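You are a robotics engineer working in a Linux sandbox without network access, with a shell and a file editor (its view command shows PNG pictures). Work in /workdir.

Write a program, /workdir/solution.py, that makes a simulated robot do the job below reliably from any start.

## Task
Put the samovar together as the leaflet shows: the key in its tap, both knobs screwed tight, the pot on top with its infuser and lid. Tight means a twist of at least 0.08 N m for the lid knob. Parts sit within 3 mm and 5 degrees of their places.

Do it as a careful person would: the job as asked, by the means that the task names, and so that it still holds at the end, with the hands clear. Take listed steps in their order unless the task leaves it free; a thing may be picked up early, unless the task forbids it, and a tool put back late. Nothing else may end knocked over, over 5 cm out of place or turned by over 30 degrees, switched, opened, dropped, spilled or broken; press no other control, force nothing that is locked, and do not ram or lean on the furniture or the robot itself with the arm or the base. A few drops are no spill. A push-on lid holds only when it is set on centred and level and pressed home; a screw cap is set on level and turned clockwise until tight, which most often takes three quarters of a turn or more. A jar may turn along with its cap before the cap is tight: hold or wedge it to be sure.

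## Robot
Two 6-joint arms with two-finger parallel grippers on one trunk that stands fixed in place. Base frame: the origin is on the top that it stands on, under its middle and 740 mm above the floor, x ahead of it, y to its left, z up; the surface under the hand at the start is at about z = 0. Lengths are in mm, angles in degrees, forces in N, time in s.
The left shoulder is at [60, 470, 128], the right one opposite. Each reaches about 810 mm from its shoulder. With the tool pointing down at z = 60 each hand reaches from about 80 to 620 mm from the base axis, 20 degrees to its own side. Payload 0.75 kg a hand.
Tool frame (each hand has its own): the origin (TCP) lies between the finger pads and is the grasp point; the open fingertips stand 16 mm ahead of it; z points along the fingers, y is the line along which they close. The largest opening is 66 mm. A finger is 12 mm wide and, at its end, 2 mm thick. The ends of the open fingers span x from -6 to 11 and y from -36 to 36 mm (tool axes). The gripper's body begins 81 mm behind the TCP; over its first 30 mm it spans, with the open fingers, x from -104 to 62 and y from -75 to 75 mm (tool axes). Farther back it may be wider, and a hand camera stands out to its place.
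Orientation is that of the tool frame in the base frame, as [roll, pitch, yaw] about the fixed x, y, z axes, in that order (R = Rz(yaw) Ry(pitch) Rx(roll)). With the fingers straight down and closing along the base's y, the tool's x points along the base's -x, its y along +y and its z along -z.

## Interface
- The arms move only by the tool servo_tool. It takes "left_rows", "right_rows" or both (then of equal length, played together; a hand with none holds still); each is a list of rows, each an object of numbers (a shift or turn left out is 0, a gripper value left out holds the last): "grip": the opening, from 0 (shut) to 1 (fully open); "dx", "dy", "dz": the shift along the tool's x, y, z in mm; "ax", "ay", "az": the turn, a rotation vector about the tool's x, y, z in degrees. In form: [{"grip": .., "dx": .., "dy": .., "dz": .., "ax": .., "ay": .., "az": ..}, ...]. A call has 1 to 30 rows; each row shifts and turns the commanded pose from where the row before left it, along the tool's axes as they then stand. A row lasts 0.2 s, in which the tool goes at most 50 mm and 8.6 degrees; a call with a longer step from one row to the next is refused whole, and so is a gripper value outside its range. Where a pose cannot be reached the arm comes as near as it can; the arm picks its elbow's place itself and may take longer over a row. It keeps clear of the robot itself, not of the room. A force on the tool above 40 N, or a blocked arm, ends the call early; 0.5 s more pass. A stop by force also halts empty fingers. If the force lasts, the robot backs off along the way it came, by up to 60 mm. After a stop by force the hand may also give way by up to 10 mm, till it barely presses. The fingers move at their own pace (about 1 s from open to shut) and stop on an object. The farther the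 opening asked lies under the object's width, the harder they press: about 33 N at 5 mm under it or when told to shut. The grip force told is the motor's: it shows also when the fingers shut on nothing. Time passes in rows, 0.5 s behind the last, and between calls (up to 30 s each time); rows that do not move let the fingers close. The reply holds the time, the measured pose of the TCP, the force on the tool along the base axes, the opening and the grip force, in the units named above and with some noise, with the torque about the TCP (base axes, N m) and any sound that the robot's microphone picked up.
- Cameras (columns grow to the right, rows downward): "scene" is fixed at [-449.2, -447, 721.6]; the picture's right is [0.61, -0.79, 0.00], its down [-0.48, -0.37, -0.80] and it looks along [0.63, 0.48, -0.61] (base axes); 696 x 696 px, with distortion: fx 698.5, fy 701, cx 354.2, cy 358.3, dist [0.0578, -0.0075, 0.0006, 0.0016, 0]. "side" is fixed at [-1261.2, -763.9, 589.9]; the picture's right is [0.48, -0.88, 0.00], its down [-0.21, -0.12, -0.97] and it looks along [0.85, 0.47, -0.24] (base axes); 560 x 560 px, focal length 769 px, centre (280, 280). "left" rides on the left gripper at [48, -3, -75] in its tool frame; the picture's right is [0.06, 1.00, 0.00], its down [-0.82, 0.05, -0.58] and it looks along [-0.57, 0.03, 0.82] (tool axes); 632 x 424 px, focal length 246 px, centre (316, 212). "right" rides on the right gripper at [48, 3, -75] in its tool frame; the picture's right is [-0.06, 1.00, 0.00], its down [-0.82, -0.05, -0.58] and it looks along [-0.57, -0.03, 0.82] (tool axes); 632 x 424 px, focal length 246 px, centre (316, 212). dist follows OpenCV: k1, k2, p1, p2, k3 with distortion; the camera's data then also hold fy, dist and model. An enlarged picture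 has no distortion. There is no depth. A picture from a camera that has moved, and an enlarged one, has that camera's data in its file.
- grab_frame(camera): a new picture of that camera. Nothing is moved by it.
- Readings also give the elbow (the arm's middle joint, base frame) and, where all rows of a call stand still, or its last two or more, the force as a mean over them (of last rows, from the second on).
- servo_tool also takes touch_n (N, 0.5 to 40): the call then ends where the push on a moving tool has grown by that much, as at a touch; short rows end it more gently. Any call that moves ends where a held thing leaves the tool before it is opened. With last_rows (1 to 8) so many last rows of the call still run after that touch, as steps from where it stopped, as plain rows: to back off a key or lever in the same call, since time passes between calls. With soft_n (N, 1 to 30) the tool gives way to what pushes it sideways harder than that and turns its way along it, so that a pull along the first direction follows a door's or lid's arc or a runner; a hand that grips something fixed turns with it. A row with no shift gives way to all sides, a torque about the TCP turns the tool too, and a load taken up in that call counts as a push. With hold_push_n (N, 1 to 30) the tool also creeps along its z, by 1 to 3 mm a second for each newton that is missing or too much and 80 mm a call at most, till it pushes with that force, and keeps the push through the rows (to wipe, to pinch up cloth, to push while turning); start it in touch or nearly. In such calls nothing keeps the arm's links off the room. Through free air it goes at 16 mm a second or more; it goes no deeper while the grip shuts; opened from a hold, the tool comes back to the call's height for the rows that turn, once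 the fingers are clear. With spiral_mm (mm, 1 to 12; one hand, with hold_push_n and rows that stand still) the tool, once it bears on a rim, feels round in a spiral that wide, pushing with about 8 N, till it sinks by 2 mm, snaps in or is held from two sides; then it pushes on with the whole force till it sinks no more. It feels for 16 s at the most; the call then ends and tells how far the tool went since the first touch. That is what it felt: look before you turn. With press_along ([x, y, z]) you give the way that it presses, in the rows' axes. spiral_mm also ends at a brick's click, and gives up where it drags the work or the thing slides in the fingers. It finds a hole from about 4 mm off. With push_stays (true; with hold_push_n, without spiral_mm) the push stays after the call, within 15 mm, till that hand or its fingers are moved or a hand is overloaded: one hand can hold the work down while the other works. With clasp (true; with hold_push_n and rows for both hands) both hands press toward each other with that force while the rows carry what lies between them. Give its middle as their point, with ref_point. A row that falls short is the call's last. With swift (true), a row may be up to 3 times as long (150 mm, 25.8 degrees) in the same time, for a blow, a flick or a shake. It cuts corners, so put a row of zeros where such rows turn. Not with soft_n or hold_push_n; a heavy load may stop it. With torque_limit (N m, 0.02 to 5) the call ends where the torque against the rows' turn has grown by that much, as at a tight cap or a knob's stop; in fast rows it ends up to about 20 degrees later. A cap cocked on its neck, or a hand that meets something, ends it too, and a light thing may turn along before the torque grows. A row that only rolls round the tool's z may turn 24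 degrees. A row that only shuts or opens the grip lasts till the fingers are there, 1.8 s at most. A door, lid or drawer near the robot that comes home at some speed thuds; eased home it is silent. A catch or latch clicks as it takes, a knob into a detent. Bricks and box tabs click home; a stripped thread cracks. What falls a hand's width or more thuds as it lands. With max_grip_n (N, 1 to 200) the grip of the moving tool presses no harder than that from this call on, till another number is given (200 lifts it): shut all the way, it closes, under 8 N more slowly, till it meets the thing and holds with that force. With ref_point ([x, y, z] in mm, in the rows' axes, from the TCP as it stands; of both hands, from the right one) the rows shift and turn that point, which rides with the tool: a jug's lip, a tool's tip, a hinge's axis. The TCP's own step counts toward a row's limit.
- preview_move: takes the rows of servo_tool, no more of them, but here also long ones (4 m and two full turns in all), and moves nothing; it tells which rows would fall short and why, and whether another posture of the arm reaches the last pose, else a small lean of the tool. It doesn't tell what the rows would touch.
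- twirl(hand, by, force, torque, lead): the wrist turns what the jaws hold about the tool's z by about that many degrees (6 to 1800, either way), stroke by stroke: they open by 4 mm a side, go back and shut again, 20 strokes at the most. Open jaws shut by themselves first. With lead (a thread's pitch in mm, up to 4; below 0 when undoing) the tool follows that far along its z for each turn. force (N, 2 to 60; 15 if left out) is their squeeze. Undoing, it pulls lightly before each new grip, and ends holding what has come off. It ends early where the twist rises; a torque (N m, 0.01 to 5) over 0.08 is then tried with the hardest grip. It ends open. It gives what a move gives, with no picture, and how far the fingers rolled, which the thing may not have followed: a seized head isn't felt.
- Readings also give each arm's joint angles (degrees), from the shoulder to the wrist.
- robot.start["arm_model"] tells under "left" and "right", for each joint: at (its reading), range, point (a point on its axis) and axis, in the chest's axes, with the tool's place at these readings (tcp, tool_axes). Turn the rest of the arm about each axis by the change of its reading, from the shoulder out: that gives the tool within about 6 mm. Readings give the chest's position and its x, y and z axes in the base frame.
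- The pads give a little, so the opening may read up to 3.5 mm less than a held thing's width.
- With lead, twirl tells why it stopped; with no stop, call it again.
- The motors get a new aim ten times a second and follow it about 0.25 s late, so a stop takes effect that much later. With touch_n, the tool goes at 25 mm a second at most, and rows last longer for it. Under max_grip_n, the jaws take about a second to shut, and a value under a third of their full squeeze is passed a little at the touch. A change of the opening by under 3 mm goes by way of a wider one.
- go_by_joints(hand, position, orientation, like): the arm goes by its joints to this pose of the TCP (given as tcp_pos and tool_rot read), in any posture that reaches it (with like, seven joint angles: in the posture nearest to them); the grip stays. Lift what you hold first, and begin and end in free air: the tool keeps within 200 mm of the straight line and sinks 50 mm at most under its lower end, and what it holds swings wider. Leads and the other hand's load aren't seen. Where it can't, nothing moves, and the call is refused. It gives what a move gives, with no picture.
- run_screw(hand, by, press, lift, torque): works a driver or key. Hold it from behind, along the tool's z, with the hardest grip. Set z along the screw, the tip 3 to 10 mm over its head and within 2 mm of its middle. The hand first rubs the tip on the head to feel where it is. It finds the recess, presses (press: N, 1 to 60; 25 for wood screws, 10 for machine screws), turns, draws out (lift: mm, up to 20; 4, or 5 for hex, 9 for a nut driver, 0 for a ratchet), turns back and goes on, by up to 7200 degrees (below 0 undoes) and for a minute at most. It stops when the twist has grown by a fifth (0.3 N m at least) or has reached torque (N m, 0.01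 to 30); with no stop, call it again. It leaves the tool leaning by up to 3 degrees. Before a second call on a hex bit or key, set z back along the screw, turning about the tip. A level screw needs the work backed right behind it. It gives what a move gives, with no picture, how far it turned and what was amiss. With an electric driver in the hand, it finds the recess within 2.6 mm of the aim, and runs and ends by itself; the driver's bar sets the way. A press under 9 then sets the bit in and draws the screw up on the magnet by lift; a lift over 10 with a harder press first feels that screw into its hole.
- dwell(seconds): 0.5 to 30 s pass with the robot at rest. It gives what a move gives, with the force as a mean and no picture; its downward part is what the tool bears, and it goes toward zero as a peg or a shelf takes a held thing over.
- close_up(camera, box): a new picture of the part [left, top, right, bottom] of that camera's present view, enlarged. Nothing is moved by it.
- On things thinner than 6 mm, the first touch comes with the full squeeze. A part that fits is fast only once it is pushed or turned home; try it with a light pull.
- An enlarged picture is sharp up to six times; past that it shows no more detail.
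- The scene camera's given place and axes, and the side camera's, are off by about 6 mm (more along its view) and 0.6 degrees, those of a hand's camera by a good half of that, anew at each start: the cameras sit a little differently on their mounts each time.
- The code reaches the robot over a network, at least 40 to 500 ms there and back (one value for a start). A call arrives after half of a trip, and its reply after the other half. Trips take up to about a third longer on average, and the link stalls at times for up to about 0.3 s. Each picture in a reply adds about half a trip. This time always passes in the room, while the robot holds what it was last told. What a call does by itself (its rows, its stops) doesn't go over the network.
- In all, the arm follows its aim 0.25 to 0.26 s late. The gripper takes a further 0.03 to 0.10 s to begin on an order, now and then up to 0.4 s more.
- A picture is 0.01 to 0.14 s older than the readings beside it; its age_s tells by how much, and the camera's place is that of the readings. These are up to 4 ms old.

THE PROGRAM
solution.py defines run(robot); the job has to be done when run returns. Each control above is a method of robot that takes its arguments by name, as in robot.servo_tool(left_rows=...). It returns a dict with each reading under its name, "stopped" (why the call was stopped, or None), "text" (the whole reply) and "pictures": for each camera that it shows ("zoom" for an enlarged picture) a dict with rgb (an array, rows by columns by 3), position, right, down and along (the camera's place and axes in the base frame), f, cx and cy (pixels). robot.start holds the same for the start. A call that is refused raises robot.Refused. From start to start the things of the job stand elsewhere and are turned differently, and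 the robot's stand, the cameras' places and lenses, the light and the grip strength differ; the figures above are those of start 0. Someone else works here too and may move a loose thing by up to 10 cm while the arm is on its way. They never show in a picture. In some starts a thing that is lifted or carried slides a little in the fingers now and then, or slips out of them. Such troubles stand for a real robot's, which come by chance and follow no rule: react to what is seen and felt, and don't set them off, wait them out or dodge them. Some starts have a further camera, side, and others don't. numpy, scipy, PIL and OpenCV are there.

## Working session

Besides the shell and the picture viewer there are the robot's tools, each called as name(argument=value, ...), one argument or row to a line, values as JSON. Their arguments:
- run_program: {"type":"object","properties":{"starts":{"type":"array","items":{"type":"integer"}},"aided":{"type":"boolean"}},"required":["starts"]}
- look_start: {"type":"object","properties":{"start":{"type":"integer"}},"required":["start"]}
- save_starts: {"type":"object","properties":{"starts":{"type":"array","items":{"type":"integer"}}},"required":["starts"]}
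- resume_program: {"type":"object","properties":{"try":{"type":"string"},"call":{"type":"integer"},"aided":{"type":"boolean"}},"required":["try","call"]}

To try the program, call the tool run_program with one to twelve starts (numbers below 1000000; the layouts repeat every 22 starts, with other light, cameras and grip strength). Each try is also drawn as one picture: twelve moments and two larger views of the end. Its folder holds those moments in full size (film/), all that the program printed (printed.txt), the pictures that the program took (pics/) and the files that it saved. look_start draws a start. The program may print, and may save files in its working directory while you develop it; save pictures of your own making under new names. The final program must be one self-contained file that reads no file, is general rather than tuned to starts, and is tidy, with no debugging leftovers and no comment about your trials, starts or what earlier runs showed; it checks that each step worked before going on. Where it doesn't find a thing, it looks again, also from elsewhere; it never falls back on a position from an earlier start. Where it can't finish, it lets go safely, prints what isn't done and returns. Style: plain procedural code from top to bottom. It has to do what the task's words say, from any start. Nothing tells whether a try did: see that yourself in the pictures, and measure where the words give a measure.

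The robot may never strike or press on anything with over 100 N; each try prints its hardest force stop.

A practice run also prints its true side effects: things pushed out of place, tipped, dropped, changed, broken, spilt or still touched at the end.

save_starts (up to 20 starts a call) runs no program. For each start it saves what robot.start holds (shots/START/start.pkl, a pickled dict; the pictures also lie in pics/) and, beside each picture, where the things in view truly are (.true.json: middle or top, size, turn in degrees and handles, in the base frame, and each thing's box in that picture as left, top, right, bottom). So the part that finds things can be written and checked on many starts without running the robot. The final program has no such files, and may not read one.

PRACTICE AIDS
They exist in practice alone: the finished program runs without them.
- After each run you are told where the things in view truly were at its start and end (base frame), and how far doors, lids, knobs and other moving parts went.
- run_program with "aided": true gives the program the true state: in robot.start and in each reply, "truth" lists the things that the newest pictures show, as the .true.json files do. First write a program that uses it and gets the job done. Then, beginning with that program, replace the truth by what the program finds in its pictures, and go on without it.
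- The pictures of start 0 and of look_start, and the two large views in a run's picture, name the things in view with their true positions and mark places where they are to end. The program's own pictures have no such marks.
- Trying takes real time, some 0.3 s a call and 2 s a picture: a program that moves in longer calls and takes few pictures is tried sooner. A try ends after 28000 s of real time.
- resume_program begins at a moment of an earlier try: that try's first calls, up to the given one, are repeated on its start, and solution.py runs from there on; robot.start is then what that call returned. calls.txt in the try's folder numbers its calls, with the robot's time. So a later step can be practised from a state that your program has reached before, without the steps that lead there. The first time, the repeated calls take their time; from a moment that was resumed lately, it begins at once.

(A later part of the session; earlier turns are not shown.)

run_program(
  starts=[300,301,302,303,304,305,306,307,308,309,310,311],
  aided=true,
)

```text
start 300: the program ran to its end; ended at 431 s after 204 calls; force stops 0; side effects: none; picture: runs/038_start300/film.png
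truly, at the start (base frame, mm): brass samovar middle [197.0, -5.0, 92.0], turned -88.0 degrees; tap key middle [60.0, 212.0, 38.0], turned -93.0 degrees; samovar lid middle [213.0, 260.0, 26.0], turned -93.0 degrees; samovar crown middle [105.0, -303.0, 24.0], turned -86.0 degrees; flowered samovar pot middle [264.0, -258.0, 44.0], turned -86.0 degrees; tea infuser middle [153.0, -206.0, 26.0], turned -86.0 degrees; china pot lid middle [195.0, -330.0, 21.0], turned -86.0 degrees; lid knob middle [81.0, 326.0, 18.0], turned -93.0 degrees; lid knob middle [78.0, 271.0, 18.0], turned -93.0 degrees; green tray middle [182.0, -262.0, 7.0], turned -86.0 degrees; green tray middle [163.0, 262.0, 15.0], turned -93.0 degrees; samovar leaflet middle [512.0, 306.0, 133.0], turned -81.0 degrees
truly, at the end (base frame, mm): brass samovar middle [197.0, -5.0, 92.0], turned -88.0 degrees; tap key middle [60.0, 212.0, 38.0], turned -93.0 degrees; samovar lid middle [233.0, -4.0, 198.0], turned -89.0 degrees; samovar crown middle [127.0, 2.0, 20.0], turned 35.0 degrees; flowered samovar pot middle [264.0, -258.0, 44.0], turned -86.0 degrees; tea infuser middle [153.0, -206.0, 26.0], turned -86.0 degrees; china pot lid middle [195.0, -330.0, 21.0], turned -86.0 degrees; lid knob middle [81.0, 326.0, 18.0], turned -93.0 degrees; lid knob middle [78.0, 271.0, 18.0], turned -93.0 degrees; green tray middle [182.0, -263.0, 7.0], turned -86.0 degrees; green tray middle [163.0, 262.0, 15.0], turned -93.0 degrees; samovar leaflet middle [512.0, 306.0, 133.0], turned -81.0 degrees
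crown: DROPPED
crown: no grip is in reach
crown: no grip is in reach
crown: no grip is in reach
crown: no grip is in reach
Not done: crown, pot, infuser

start 301: the program ran to its end; ended at 994 s after 550 calls; force stops 0; side effects: none; picture: runs/038_start301/film.png
truly, at the start (base frame, mm): brass samovar middle [197.0, -2.0, 92.0], turned -94.0 degrees; tap key middle [36.0, 228.0, 38.0], turned -92.0 degrees; samovar lid middle [188.0, 276.0, 26.0], turned -92.0 degrees; samovar crown middle [90.0, -305.0, 24.0], turned -85.0 degrees; flowered samovar pot middle [249.0, -258.0, 44.0], turned -85.0 degrees; tea infuser middle [137.0, -208.0, 26.0], turned -85.0 degrees; china pot lid middle [181.0, -331.0, 21.0], turned -85.0 degrees; lid knob middle [56.0, 342.0, 18.0], turned -92.0 degrees; lid knob middle [53.0, 287.0, 18.0], turned -92.0 degrees; samovar leaflet middle [505.0, 268.0, 133.0], turned -101.0 degrees; green tray middle [167.0, -264.0, 7.0], turned -85.0 degrees; green tray middle [138.0, 279.0, 15.0], turned -92.0 degrees
truly, at the end (base frame, mm): brass samovar middle [197.0, -2.0, 92.0], turned -94.0 degrees; tap key middle [36.0, 228.0, 38.0], turned -92.0 degrees; samovar lid middle [233.0, -5.0, 198.0], turned -94.0 degrees; samovar crown middle [234.0, -6.0, 217.0], turned -40.0 degrees; flowered samovar pot middle [234.0, -6.0, 260.0], turned -93.0 degrees; tea infuser middle [234.0, -4.0, 280.0], turned 34.0 degrees; china pot lid middle [181.0, -331.0, 21.0], turned -85.0 degrees; lid knob middle [56.0, 342.0, 18.0], turned -92.0 degrees; lid knob middle [53.0, 287.0, 18.0], turned -92.0 degrees; green tray middle [167.0, -264.0, 7.0], turned -85.0 degrees; green tray middle [138.0, 279.0, 15.0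], turned -92.0 degrees; samovar leaflet middle [505.0, 268.0, 133.0], turned -101.0 degrees
crown: DROPPED
pot: DROPPED
The samovar is put together.

start 302: the program ran to its end; ended at 550 s after 250 calls; force stops 0; side effects: none; picture: runs/038_start302/film.png
truly, at the start (base frame, mm): brass samovar middle [202.0, 37.0, 92.0], turned -91.0 degrees; tap key middle [59.0, 234.0, 38.0], turned -89.0 degrees; samovar lid middle [208.0, 293.0, 26.0], turned -89.0 degrees; samovar crown middle [93.0, -321.0, 24.0], turned -76.0 degrees; flowered samovar pot middle [242.0, -248.0, 44.0], turned -76.0 degrees; tea infuser middle [124.0, -217.0, 26.0], turned -76.0 degrees; china pot lid middle [187.0, -331.0, 21.0], turned -76.0 degrees; lid knob middle [71.0, 350.0, 18.0], turned -89.0 degrees; lid knob middle [73.0, 295.0, 18.0], turned -89.0 degrees; samovar leaflet middle [505.0, 251.0, 133.0], turned -82.0 degrees; green tray middle [162.0, -267.0, 7.0], turned -76.0 degrees; green tray middle [158.0, 292.0, 15.0], turned -89.0 degrees
truly, at the end (base frame, mm): brass samovar middle [162.0, -25.0, 92.0], turned -89.0 degrees; tap key middle [59.0, 234.0, 38.0], turned -89.0 degrees; samovar lid middle [242.0, 87.0, 22.0], turned 47.0 degrees; samovar crown middle [93.0, -321.0, 24.0], turned -76.0 degrees; flowered samovar pot middle [242.0, -248.0, 44.0], turned -76.0 degrees; tea infuser middle [124.0, -217.0, 26.0], turned -76.0 degrees; china pot lid middle [187.0, -331.0, 21.0], turned -76.0 degrees; lid knob middle [71.0, 350.0, 18.0], turned -89.0 degrees; lid knob middle [73.0, 295.0, 18.0], turned -89.0 degrees; green tray middle [162.0, -267.0, 7.0], turned -76.0 degrees; green tray middle [158.0, 292.0, 15.0],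 turned -89.0 degrees; samovar leaflet middle [505.0, 251.0, 133.0], turned -82.0 degrees
lid: DROPPED
lid: no grip is in reach
lid: no grip is in reach
lid: no grip is in reach
lid: no grip is in reach
Not done: lid, crown, pot, infuser

start 303: the program ran to its end; ended at 1699 s after 629 calls; force stops 0; side effects: none; picture: runs/038_start303/film.png
truly, at the start (base frame, mm): brass samovar middle [233.0, 2.0, 92.0], turned -92.0 degrees; tap key middle [36.0, 234.0, 38.0], turned -95.0 degrees; samovar lid middle [190.0, 277.0, 26.0], turned -95.0 degrees; samovar crown middle [112.0, -308.0, 24.0], turned -87.0 degrees; flowered samovar pot middle [272.0, -267.0, 44.0], turned -87.0 degrees; tea infuser middle [163.0, -213.0, 26.0], turned -87.0 degrees; china pot lid middle [201.0, -337.0, 21.0], turned -87.0 degrees; lid knob middle [60.0, 348.0, 18.0], turned -95.0 degrees; lid knob middle [55.0, 293.0, 18.0], turned -95.0 degrees; green tray middle [190.0, -269.0, 7.0], turned -87.0 degrees; green tray middle [140.0, 281.0, 15.0], turned -95.0 degrees; samovar leaflet middle [491.0, 334.0, 133.0], turned -85.0 degrees
truly, at the end (base frame, mm): brass samovar middle [233.0, 2.0, 92.0], turned -92.0 degrees; tap key middle [36.0, 235.0, 38.0], turned -94.0 degrees; samovar lid middle [256.0, 137.0, 22.0], turned 120.0 degrees; samovar crown middle [112.0, -308.0, 24.0], turned -87.0 degrees; flowered samovar pot middle [272.0, -267.0, 44.0], turned -87.0 degrees; tea infuser middle [163.0, -213.0, 26.0], turned -87.0 degrees; china pot lid middle [201.0, -337.0, 21.0], turned -87.0 degrees; lid knob middle [60.0, 348.0, 18.0], turned -94.0 degrees; lid knob middle [55.0, 293.0, 18.0], turned -94.0 degrees; green tray middle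 [190.0, -269.0, 7.0], turned -87.0 degrees; green tray middle [140.0, 282.0, 15.0], turned -94.0 degrees; samovar leaflet middle [491.0, 334.0, 133.0], turned -85.0 degrees
lid: DROPPED
lid: it was not found
lid: it was not found
lid: it was not found
lid: it was not found
Not done: lid, crown, pot, infuser

start 304: the program ran to its end; ended at 1143 s after 510 calls; force stops 0; side effects: none; picture: runs/038_start304/film.png
truly, at the start (base frame, mm): brass samovar middle [197.0, 28.0, 92.0], turned -86.0 degrees; tap key middle [77.0, 229.0, 38.0], turned -88.0 degrees; samovar lid middle [226.0, 289.0, 26.0], turned -88.0 degrees; samovar crown middle [92.0, -282.0, 24.0], turned -88.0 degrees; flowered samovar pot middle [253.0, -243.0, 44.0], turned -88.0 degrees; tea infuser middle [144.0, -187.0, 26.0], turned -88.0 degrees; china pot lid middle [181.0, -312.0, 21.0], turned -88.0 degrees; lid knob middle [89.0, 344.0, 18.0], turned -88.0 degrees; lid knob middle [91.0, 290.0, 18.0], turned -88.0 degrees; green tray middle [171.0, -244.0, 7.0], turned -88.0 degrees; samovar leaflet middle [502.0, 238.0, 133.0], turned -85.0 degrees; green tray middle [176.0, 287.0, 15.0], turned -88.0 degrees
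truly, at the end (base frame, mm): brass samovar middle [197.0, 28.0, 92.0], turned -86.0 degrees; tap key middle [77.0, 229.0, 38.0], turned -88.0 degrees; samovar lid middle [233.0, 29.0, 198.0], turned -86.0 degrees; samovar crown middle [233.0, 30.0, 217.0], turned -15.0 degrees; flowered samovar pot middle [234.0, 30.0, 260.0], turned -86.0 degrees; tea infuser middle [144.0, 5.0, 31.0], turned -19.0 degrees; china pot lid middle [181.0, -312.0, 21.0], turned -88.0 degrees; lid knob middle [89.0, 344.0, 18.0], turned -88.0 degrees; lid knob middle [91.0, 290.0, 18.0], turned -88.0 degrees; green tray middle [176.0, 287.0, 15.0], turned -88.0 degrees; green tray middle [171.0, -244.0, 7.0], turned -88.0 degrees; samovar leaflet middle [502.0, 238.0, 133.0], turned -85.0 degrees
crown: DROPPED
pot: DROPPED
infuser: DROPPED
infuser: it is no longer where it was
infuser: no grip is in reach
infuser: it is no longer where it was
infuser: it is no longer where it was
Not done: infuser, pot

start 305: the program ran to its end; ended at 816 s after 417 calls; force stops 0; side effects: none; picture: runs/038_start305/film.png
truly, at the start (base frame, mm): brass samovar middle [223.0, -6.0, 92.0], turned -89.0 degrees; tap key middle [26.0, 219.0, 38.0], turned -100.0 degrees; samovar lid middle [184.0, 246.0, 26.0], turned -100.0 degrees; samovar crown middle [77.0, -298.0, 24.0], turned -88.0 degrees; flowered samovar pot middle [238.0, -261.0, 44.0], turned -88.0 degrees; tea infuser middle [130.0, -204.0, 26.0], turned -88.0 degrees; china pot lid middle [166.0, -329.0, 21.0], turned -88.0 degrees; lid knob middle [62.0, 329.0, 18.0], turned -100.0 degrees; lid knob middle [52.0, 275.0, 18.0], turned -100.0 degrees; green tray middle [156.0, -261.0, 7.0],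 turned -88.0 degrees; green tray middle [134.0, 255.0, 15.0], turned -100.0 degrees; samovar leaflet middle [446.0, 355.0, 133.0], turned -82.0 degrees
truly, at the end (base frame, mm): brass samovar middle [223.0, -6.0, 92.0], turned -89.0 degrees; tap key middle [26.0, 219.0, 38.0], turned -100.0 degrees; samovar lid middle [260.0, -6.0, 198.0], turned -89.0 degrees; samovar crown middle [260.0, -5.0, 217.0], turned 29.0 degrees; flowered samovar pot middle [260.0, -6.0, 260.0], turned -88.0 degrees; tea infuser middle [261.0, -5.0, 280.0], turned 172.0 degrees; china pot lid middle [166.0, -329.0, 21.0], turned -88.0 degrees; lid knob middle [62.0, 329.0, 18.0], turned -100.0 degrees; lid knob middle [52.0, 275.0, 18.0], turned -100.0 degrees; green tray middle [156.0, -261.0, 7.0], turned -88.0 degrees; green tray middle [134.0, 255.0, 15.0], turned -100.0 degrees; samovar leaflet middle [446.0, 355.0, 133.0], turned -82.0 degrees
crown: DROPPED
The samovar is put together.

start 306: the program ran to its end; ended at 769 s after 453 calls; force stops 0; side effects: none; picture: runs/038_start306/film.png
truly, at the start (base frame, mm): brass samovar middle [226.0, -7.0, 92.0], turned -88.0 degrees; tap key middle [48.0, 233.0, 38.0], turned -102.0 degrees; samovar lid middle [207.0, 255.0, 26.0], turned -102.0 degrees; samovar crown middle [76.0, -316.0, 24.0], turned -79.0 degrees; flowered samovar pot middle [229.0, -253.0, 44.0], turned -79.0 degrees; tea infuser middle [113.0, -214.0, 26.0], turned -79.0 degrees; china pot lid middle [168.0, -332.0, 21.0], turned -79.0 degrees; lid knob middle [88.0, 342.0, 18.0], turned -102.0 degrees; lid knob middle [76.0, 289.0, 18.0], turned -102.0 degrees; samovar leaflet middle [520.0, 260.0, 133.0], turned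 -99.0 degrees; green tray middle [158.0, 265.0, 15.0], turned -102.0 degrees; green tray middle [148.0, -267.0, 7.0], turned -79.0 degrees
truly, at the end (base frame, mm): brass samovar middle [226.0, -7.0, 92.0], turned -88.0 degrees; tap key middle [48.0, 233.0, 38.0], turned -102.0 degrees; samovar lid middle [262.0, -6.0, 198.0], turned -88.0 degrees; samovar crown middle [262.0, -6.0, 217.0], turned -140.0 degrees; flowered samovar pot middle [263.0, -6.0, 260.0], turned -89.0 degrees; tea infuser middle [263.0, -5.0, 280.0], turned 173.0 degrees; china pot lid middle [167.0, -331.0, 21.0], turned -80.0 degrees; lid knob middle [88.0, 342.0, 18.0], turned -102.0 degrees; lid knob middle [76.0, 289.0, 18.0], turned -102.0 degrees; green tray middle [147.0, -265.0, 7.0], turned -80.0 degrees; green tray middle [158.0, 265.0, 15.0], turned -102.0 degrees; samovar leaflet middle [520.0, 260.0, 133.0], turned -99.0 degrees
lid: DROPPED
lid: it is no longer where it was
crown: DROPPED
The samovar is put together.

start 307: the program ran to its end; ended at 216 s after 102 calls; force stops 0; side effects: none; picture: runs/038_start307/film.png
truly, at the start (base frame, mm): brass samovar middle [200.0, 8.0, 92.0], turned -90.0 degrees; tap key middle [60.0, 229.0, 38.0], turned -91.0 degrees; samovar lid middle [211.0, 282.0, 26.0], turned -91.0 degrees; samovar crown middle [80.0, -305.0, 24.0], turned -83.0 degrees; flowered samovar pot middle [237.0, -253.0, 44.0], turned -83.0 degrees; tea infuser middle [124.0, -207.0, 26.0], turned -83.0 degrees; china pot lid middle [171.0, -328.0, 21.0], turned -83.0 degrees; lid knob middle [77.0, 344.0, 18.0], turned -91.0 degrees; lid knob middle [76.0, 289.0, 18.0], turned -91.0 degrees; samovar leaflet middle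 [515.0, 332.0, 133.0], turned -96.0 degrees; green tray middle [161.0, 282.0, 15.0], turned -91.0 degrees; green tray middle [156.0, -261.0, 7.0], turned -83.0 degrees
truly, at the end (base frame, mm): brass samovar middle [200.0, 8.0, 92.0], turned -90.0 degrees; tap key middle [60.0, 229.0, 38.0], turned -91.0 degrees; samovar lid middle [249.0, 149.0, 30.0], turned -93.0 degrees; samovar crown middle [80.0, -305.0, 24.0], turned -83.0 degrees; flowered samovar pot middle [237.0, -253.0, 44.0], turned -83.0 degrees; tea infuser middle [124.0, -207.0, 26.0], turned -83.0 degrees; china pot lid middle [171.0, -328.0, 21.0], turned -83.0 degrees; lid knob middle [77.0, 344.0, 18.0], turned -91.0 degrees; lid knob middle [76.0, 289.0, 18.0], turned -91.0 degrees; green tray middle [161.0, 283.0, 15.0], turned -91.0 degrees; green tray middle [156.0, -261.0, 7.0], turned -83.0 degrees; samovar leaflet middle [515.0, 332.0, 133.0], turned -96.0 degrees
lid: DROPPED
lid: no grip is in reach
lid: no grip is in reach
lid: no grip is in reach
lid: no grip is in reach
Not done: lid, crown, pot, infuser

start 308: the program ran to its end; ended at 666 s after 433 calls; force stops 0; side effects: none; picture: runs/038_start308/film.png
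truly, at the start (base frame, mm): brass samovar middle [208.0, 15.0, 92.0], turned -90.0 degrees; tap key middle [74.0, 215.0, 38.0], turned -86.0 degrees; samovar lid middle [220.0, 279.0, 26.0], turned -86.0 degrees; samovar crown middle [93.0, -288.0, 24.0], turned -86.0 degrees; flowered samovar pot middle [253.0, -244.0, 44.0], turned -86.0 degrees; tea infuser middle [142.0, -191.0, 26.0], turned -86.0 degrees; china pot lid middle [183.0, -315.0, 21.0], turned -86.0 degrees; lid knob middle [82.0, 330.0, 18.0], turned -86.0 degrees; lid knob middle [85.0, 275.0, 18.0], turned -86.0 degrees; samovar leaflet middle [488.0, 320.0, 133.0], turned -104.0 degrees; green tray middle [171.0, -248.0, 7.0], turned -86.0 degrees; green tray middle [170.0, 276.0, 15.0], turned -86.0 degrees
truly, at the end (base frame, mm): brass samovar middle [208.0, 15.0, 92.0], turned -90.0 degrees; tap key middle [74.0, 215.0, 38.0], turned -86.0 degrees; samovar lid middle [244.0, 16.0, 198.0], turned -89.0 degrees; samovar crown middle [244.0, 17.0, 217.0], turned 28.0 degrees; flowered samovar pot middle [245.0, 16.0, 260.0], turned 55.0 degrees; tea infuser middle [243.0, 15.0, 280.0], turned -175.0 degrees; china pot lid middle [180.0, -318.0, 21.0], turned -85.0 degrees; lid knob middle [82.0, 330.0, 18.0], turned -86.0 degrees; lid knob middle [85.0, 275.0, 18.0], turned -86.0 degrees; green tray middle [170.0, 276.0, 15.0], turned -86.0 degrees; green tray middle [171.0, -248.0, 7.0], turned -86.0 degrees; samovar leaflet middle [488.0, 320.0, 133.0], turned -104.0 degrees
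pot: DROPPED
The samovar is put together.

start 309: the program ran to its end; ended at 1012 s after 516 calls; force stops 0; side effects: none; picture: runs/038_start309/film.png
truly, at the start (base frame, mm): brass samovar middle [216.0, -2.0, 92.0], turned -90.0 degrees; tap key middle [52.0, 229.0, 38.0], turned -102.0 degrees; samovar lid middle [210.0, 250.0, 26.0], turned -102.0 degrees; samovar crown middle [112.0, -308.0, 24.0], turned -85.0 degrees; flowered samovar pot middle [270.0, -259.0, 44.0], turned -85.0 degrees; tea infuser middle [158.0, -210.0, 26.0], turned -85.0 degrees; china pot lid middle [203.0, -332.0, 21.0], turned -85.0 degrees; lid knob middle [91.0, 338.0, 18.0], turned -102.0 degrees; lid knob middle [80.0, 284.0, 18.0], turned -102.0 degrees; green tray middle [188.0, -265.0, 7.0], turned -85.0 degrees; samovar leaflet middle [498.0, 278.0, 133.0], turned -95.0 degrees; green tray middle [162.0, 261.0, 15.0], turned -102.0 degrees
truly, at the end (base frame, mm): brass samovar middle [216.0, -2.0, 92.0], turned -90.0 degrees; tap key middle [52.0, 229.0, 38.0], turned -102.0 degrees; samovar lid middle [252.0, -1.0, 198.0], turned -90.0 degrees; samovar crown middle [252.0, -1.0, 217.0], turned 74.0 degrees; flowered samovar pot middle [252.0, -4.0, 260.0], turned -89.0 degrees; tea infuser middle [252.0, -2.0, 280.0], turned 157.0 degrees; china pot lid middle [178.0, -311.0, 21.0], turned -89.0 degrees; lid knob middle [91.0, 338.0, 18.0], turned -102.0 degrees; lid knob middle [80.0, 284.0, 18.0], turned -102.0 degrees; green tray middle [189.0, -266.0, 7.0], turned -85.0 degrees; green tray middle [162.0, 261.0, 15.0], turned -102.0 degrees; samovar leaflet middle [498.0, 278.0, 133.0], turned -95.0 degrees
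lid: DROPPED
crown: DROPPED
pot: DROPPED
pot: things beside it have been moved
The samovar is put together.

start 310: the program ran to its end; ended at 1105 s after 549 calls; force stops 0; side effects: urn crown was dropped, not set down; urn lid was dropped, not set down; urn pot was dropped, not set down; picture: runs/038_start310/film.png
truly, at the start (base frame, mm): brass samovar middle [200.0, 29.0, 92.0], turned -91.0 degrees; tap key middle [26.0, 221.0, 38.0], turned -87.0 degrees; samovar lid middle [173.0, 284.0, 26.0], turned -87.0 degrees; samovar crown middle [70.0, -275.0, 24.0], turned -85.0 degrees; flowered samovar pot middle [228.0, -229.0, 44.0], turned -85.0 degrees; tea infuser middle [117.0, -178.0, 26.0], turned -85.0 degrees; china pot lid middle [160.0, -301.0, 21.0], turned -85.0 degrees; lid knob middle [35.0, 337.0, 18.0], turned -87.0 degrees; lid knob middle [38.0, 282.0, 18.0], turned -87.0 degrees; samovar leaflet middle [495.0, 285.0, 133.0], turned -88.0 degrees; green tray middle [147.0, -234.0, 7.0], turned -85.0 degrees; green tray middle [123.0, 281.0, 15.0], turned -87.0 degrees
truly, at the end (base frame, mm): brass samovar middle [200.0, 29.0, 92.0], turned -91.0 degrees; tap key middle [26.0, 221.0, 38.0], turned -87.0 degrees; samovar lid middle [237.0, 28.0, 198.0], turned -93.0 degrees; samovar crown middle [236.0, 28.0, 217.0], turned 12.0 degrees; flowered samovar pot middle [239.0, 26.0, 260.0], turned -92.0 degrees; tea infuser middle [95.0, -13.0, 25.0], turned 148.0 degrees; china pot lid middle [158.0, -301.0, 21.0], turned -85.0 degrees; lid knob middle [35.0, 337.0, 18.0], turned -87.0 degrees; lid knob middle [38.0, 282.0, 18.0], turned -87.0 degrees; green tray middle [144.0, -234.0, 7.0], turned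 -85.0 degrees; green tray middle [123.0, 281.0, 15.0], turned -87.0 degrees; samovar leaflet middle [495.0, 285.0, 133.0], turned -88.0 degrees
lid: DROPPED
crown: DROPPED
pot: DROPPED
infuser: DROPPED
infuser: no grip is in reach
infuser: no grip is in reach
infuser: no grip is in reach
infuser: no grip is in reach
Not done: infuser, pot

start 311: the program ran to its end; ended at 1317 s after 574 calls; force stops 0; side effects: none; picture: runs/038_start311/film.png
truly, at the start (base frame, mm): brass samovar middle [199.0, 10.0, 92.0], turned -84.0 degrees; tap key middle [45.0, 218.0, 38.0], turned -82.0 degrees; samovar lid middle [186.0, 294.0, 26.0], turned -82.0 degrees; samovar crown middle [92.0, -278.0, 24.0], turned -89.0 degrees; flowered samovar pot middle [253.0, -242.0, 44.0], turned -89.0 degrees; tea infuser middle [145.0, -184.0, 26.0], turned -89.0 degrees; china pot lid middle [180.0, -309.0, 21.0], turned -89.0 degrees; lid knob middle [44.0, 334.0, 18.0], turned -82.0 degrees; lid knob middle [52.0, 280.0, 18.0], turned -82.0 degrees; samovar leaflet middle [475.0, 322.0, 133.0], turned -98.0 degrees; green tray middle [171.0, -242.0, 7.0], turned -89.0 degrees; green tray middle [137.0, 287.0, 15.0], turned -82.0 degrees
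truly, at the end (base frame, mm): brass samovar middle [199.0, 10.0, 92.0], turned -84.0 degrees; tap key middle [45.0, 218.0, 38.0], turned -82.0 degrees; samovar lid middle [234.0, 14.0, 198.0], turned -84.0 degrees; samovar crown middle [234.0, 14.0, 217.0], turned 39.0 degrees; flowered samovar pot middle [247.0, -236.0, 44.0], turned -152.0 degrees; tea infuser middle [132.0, -186.0, 26.0], turned -94.0 degrees; china pot lid middle [181.0, -309.0, 21.0], turned -89.0 degrees; lid knob middle [44.0, 334.0, 18.0], turned -82.0 degrees; lid knob middle [52.0, 280.0, 18.0], turned -82.0 degrees; green tray middle [172.0, -241.0, 7.0], turned -89.0 degrees; green tray middle [136.0, 287.0, 15.0], turned -82.0 degrees; samovar leaflet middle [475.0, 322.0, 133.0], turned -98.0 degrees
lid: DROPPED
crown: DROPPED
pot: DROPPED
pot: the samovar is no longer where it was
pot: the samovar was not found
pot: the samovar was not found
pot: the samovar was not found
Not done: pot, infuser
```

```bash
cd /workdir; for s in 300 302 303 307; do echo "=== $s"; awk '/ DROP /{f=1} f' runs/038_start$s/trace.txt | grep -E "DROP|confirm|plan|TROUBLE|travel|see .* (lid|crown) " | cut -c1-190 | head -22; done
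```

```text
=== 300
[120] DROP crown 10 23 [ 138.5 -152.6  190.4]
[120] TROUBLE crown: DROPPED [('samovar crown', [127.0, 2.0, 20.0], 180)]
[124] travel left [210. 300. 260.] miss [ 0.3 -1.1 -0.6 -0.5 -0.2  0.1]
[125] travel right [ 142.4 -152.8  169.6] miss [ 0.8 -1.3  4.5 -0.6  0.8 -0.1]
[128]   see right crown #98 share 0.31 sig 4.2 d [ -6.5   9.7 -12.3] [ 0.5  1.9 -0.1] search
[128]   see right crown #99 share 0.33 sig 0.9 d [ 3.2 -0.1  3.5] [ 0.9 -2.2 -2.2] search
[128]   see right crown #100 share 0.28 sig 0.6 d [ 0.4 -2.9 -0.2] [-0.2 -0.8  4.5] search
[128]   see right crown #101 share 0.28 sig 1.7 d [-15.3  -9.2   6.9] [4.9 3.6 9.1] search
[128] confirm right crown False [123.  -1.  43.] 90 
[129]   see right crown #102 share 0.32 sig 4.6 d [ -6.   11.4 -14.2] [ 0.7  1.7 -0.1] search
[129]   see right crown #103 share 0.39 sig 1.8 d [ 3.3 10.3 -8.9] [-0.8  2.2 -3. ] search
[129]   see right crown #104 share 0.32 sig 2.6 d [ -5.4 -14.9   2. ] [-12.7   4.6  15.8] search
[129]   see right crown #105 share 0.30 sig 1.2 d [-0.2 13.6 -0.8] [ 4.8  5.2 -3.4] search
[129] confirm right crown False [119.7 -24.2  43. ] 90 
[130]   see right crown #106 share 0.16 sig 1.7 d [-0.5  9.3 -7.4] [-1.2  0.7 -0. ] search
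[130]   see right crown #107 share 0.28 sig 1.5 d [-8.5  6.  -6.9] [-4.8  1.2 -1.9] search
[130]   see right crown #108 share 0.24 sig 2.4 d [-15.2 -34.6  13.1] [-0.2 -4.   1.3] search
[130]   see right crown #109 share 0.27 sig 2.4 d [ 5.2 -9.8  5.4] [  4.4 -12.6   5.1] search
[130] confirm right crown False [147.  59.  43.] 90 
[131] travel right [ 174.1 -255.6  169.6] miss [ 2.1 -1.2 -2.3 -0.3 -0.1  0. ]
[132]   see right pot lid #110 share 0.75 sig 1.0 d [0.2 0.3 1.2] [ 0.2 -0.5 -0.5] 
[134]   see right crown #112 share 0.18 sig 1.3 d [-5.6 -0.2  3.1] [ 6.3  2.9 -2.7] search
=== 302
[106] DROP lid 12 22 [230.8 100.1 213.7]
[106] TROUBLE lid: DROPPED [('samovar lid', [241.0, 85.0, 24.0], 174), ('china pot lid', [187.0, -331.0, 21.0], 0), ('lid knob7', [71.0, 350.0, 18.0], 0), ('lid knob8', [73.0, 295.0, 18.0], 
[110] travel right [ 210. -300.  260.] miss [-3.3  0.1 -0.4  0.1  0.7  0.2]
[111] travel left [230.4 109.5 229.3] miss [-3.7 -1.4  2.7  0.3  0.5  0.5]
[113]   see left lid #80 share 0.36 sig 1.8 d [-3.9 -1.7  1.7] [ 1.2  0.3 -2.5] search
[113]   see left lid #81 share 0.35 sig 1.4 d [-3.9 -2.   2.5] [-0.6  0.5  5.3] search
[113]   see left lid #82 share 0.37 sig 2.4 d [-3.7 -1.8  1.4] [ 1.2 -1.1  2.3] search
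[113]   see left lid #83 share 0.32 sig 1.6 d [ 0.3 -0.6 -5.3] [ 5.8  1.1 -8.6] search
[113]   see left lid #84 share 0.38 sig 1.7 d [-1.4 -5.7 -5.8] [ 3.   8.1 -6.6] search
[113]   see left lid #85 share 0.38 sig 2.0 d [-2.2 -6.1 -6.4] [ -3.5   5.9 -11.3] search
[113] confirm left lid False [253.   87.    4.2] 0 
[114]   see left lid #86 share 0.00 sig 0.0 d [0. 0. 0.] [0. 0. 0.] search
[114]   see left lid #87 share 0.00 sig 0.0 d [0. 0. 0.] [0. 0. 0.] search
[114]   see left lid #88 share 0.00 sig 0.0 d [0. 0. 0.] [0. 0. 0.] search
[114]   see left lid #89 share 0.00 sig 0.0 d [0. 0. 0.] [0. 0. 0.] search
[114]   see left lid #90 share 0.00 sig 0.0 d [0. 0. 0.] [0. 0. 0.] search
[114]   see left lid #91 share 0.73 sig 2.0 d [  7.6 -19.8   0.1] [-5.7 14.1  1.4] search
[114] confirm left lid False [ 266.4 -137.    12.3] 9 
[115]   see left lid #92 share 0.37 sig 0.8 d [-3.4 -1.7  0.5] [0.5 0.1 0.8] search
[115]   see left lid #93 share 0.38 sig 1.7 d [-3.7 -1.8  1. ] [ 1.1 -0.1 -4.4] search
[115]   see left lid #94 share 0.41 sig 2.6 d [ -1.4  -6.1 -11.2] [0.3 0.4 0.9] search
[115]   see left lid #95 share 0.34 sig 1.6 d [ 0.6 -0.8 -7.5] [-2.5 -3.4 -0.4] search
=== 303
[72] DROP lid 12 22 [255.4 125.8 222.9]
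[72] TROUBLE lid: DROPPED [('samovar lid', [257.0, 137.0, 22.0], 179), ('china pot lid', [201.0, -337.0, 21.0], 0), ('lid knob7', [60.0, 348.0, 18.0], 0), ('lid knob8', [55.0, 293.0, 18.0], 
[76] travel right [ 210. -300.  260.] miss [-3.7 -0.1  1.6  0.4  0.7 -0. ]
[77] travel left [253.8 134.3 229.4] miss [-2.8  1.   1.6  0.2  0.5  0.2]
[79]   see left lid #60 share 0.35 sig 1.8 d [-2.1 -0.6  4.5] [ 0.9 -0.2 -1.3] search
[79]   see left lid #61 share 0.34 sig 1.5 d [-2.  -0.6  4.5] [0.5 0.  3.1] search
[79]   see left lid #62 share 0.34 sig 1.3 d [-2.1 -0.6  4.5] [ 0.4 -0.  -0.4] search
[79]   see left lid #63 share 0.34 sig 1.3 d [-2.9 -0.7 -3.6] [ 0.3  7.  -6. ] search
[79]   see left lid #64 share 0.29 sig 2.1 d [ -1.8   0.1 -10.2] [ 5.3 -1.3 -2.8] search
[79]   see left lid #65 share 0.33 sig 1.8 d [-0.   1.3 -6.8] [7.9 1.2 6.3] search
[79] confirm left lid False [263.  131.    4.2] 0 
[80]   see left lid #66 share 0.53 sig 2.4 d [-6.8  6.4 13.4] [-1.7 -0.8 -0.1] search
[80]   see left lid #67 share 0.53 sig 2.4 d [-6.7  6.3 13.3] [-1.7 -0.8 -0.1] search
[80]   see left lid #68 share 0.53 sig 2.4 d [-6.7  6.3 13.3] [-1.7 -0.8 -0.1] search
[80]   see left lid #69 share 0.00 sig 0.0 d [0. 0. 0.] [0. 0. 0.] search
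[80]   see left lid #70 share 0.00 sig 0.0 d [0. 0. 0.] [0. 0. 0.] search
[80]   see left lid #71 share 0.58 sig 2.3 d [-2.1  1.3  3. ] [-12.6 -12.9   1.3] search
[80] confirm left lid False [ 375.  -102.4   12.3] 9 
[81]   see left lid #72 share 0.32 sig 2.1 d [ 0.6 -0.3 -6.7] [ 1.4  0.5 -0.7] search
[81]   see left lid #73 share 0.36 sig 1.6 d [-2.1  1.5  4.7] [ 0.6  0.  -2.9] search
[81]   see left lid #74 share 0.32 sig 2.1 d [ 0.6 -0.3 -6.8] [ 1.2  0.6 -5.7] search
[81]   see left lid #75 share 0.36 sig 1.2 d [-0.8 -0.  -4.8] [2.2 4.6 1.9] search
=== 307
[74] DROP lid 9 21 [254.5 180.4 196.8]
[74] TROUBLE lid: DROPPED [('samovar lid', [249.0, 149.0, 30.0], 8), ('china pot lid', [171.0, -328.0, 21.0], 0), ('lid knob7', [77.0, 344.0, 18.0], 0), ('lid knob8', [76.0, 289.0, 18.0], 0)
[78] travel right [ 210. -300.  260.] miss [-3.3 -0.8  0.9  0.3  0.8  0.3]
[79] travel left [257.9 178.9 170.3] miss [-1.   1.5  3.3  0.3  0.4 -0. ]
[81]   see left lid #60 share 0.39 sig 3.7 d [ 0.9 -1.   6.1] [ 2.2  0.5 -0.1] search
[81]   see left lid #61 share 0.33 sig 3.2 d [ 0.8 -0.9  5.4] [ 1.9 -0.1  3.6] search
[81]   see left lid #62 share 0.36 sig 3.2 d [ 0.8 -1.   5.9] [ 1.8 -0.1  1.5] search
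[81]   see left lid #63 share 0.57 sig 0.5 d [ 1.  -1.2 -2.2] [-1.1  0.1  1.7] search
[81]   see left lid #64 share 0.55 sig 1.0 d [ 0.6 -0.2 -2.3] [1.4 6.3 3.2] search
[81]   see left lid #65 share 0.55 sig 0.9 d [-0.6 -0.2 -2.3] [ 1.4 -5.8 -2. ] search
[81] confirm left lid True [249.  156.4  12.3] 9 (array([249.7, 154.3,  12.2]), np.float64(1.7), 'lean', 7.5, [([249.0, 149.0, 30.0], 8)])
[82] travel left [234.2 183.7 139.6] miss [ 0.9 -1.8 -3.   0.2 -0.8 -0.1]
[83]   see left lid #66 share 0.56 sig 0.5 d [-0.4  0.4 -0.3] [-0.   0.1 -0.2] 
[83] plan left lid None
[84] travel left [210. 300. 260.] miss [ 0.7  0.6 -3.2  0.1 -0.5 -0.1]
[84] plan right lid None
[84] TROUBLE lid: no grip is in reach [('samovar lid', [249.0, 149.0, 30.0], 8), ('china pot lid', [171.0, -328.0, 21.0], 0), ('lid knob7', [77.0, 344.0, 18.0], 0), ('lid knob8', [76.0, 289.
[85] travel left [252.7 157.4 199.8] miss [-2.8  1.5  2.5  0.1  0.1  0.4]
[87]   see left lid #67 share 0.39 sig 5.0 d [-0.6  1.1  6.5] [ 2.5 -0.2  0.7] search
[87]   see left lid #68 share 0.33 sig 3.5 d [-0.5  1.1  6.8] [ 1.6  0.2 -5. ] search
[87]   see left lid #69 share 0.37 sig 7.2 d [-0.4  1.6  5.3] [3.9 0.  1.2] search
[87]   see left lid #70 share 0.55 sig 0.4 d [-0.4  0.2 -0.1] [-1.5 -0.1  2.6] search
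```

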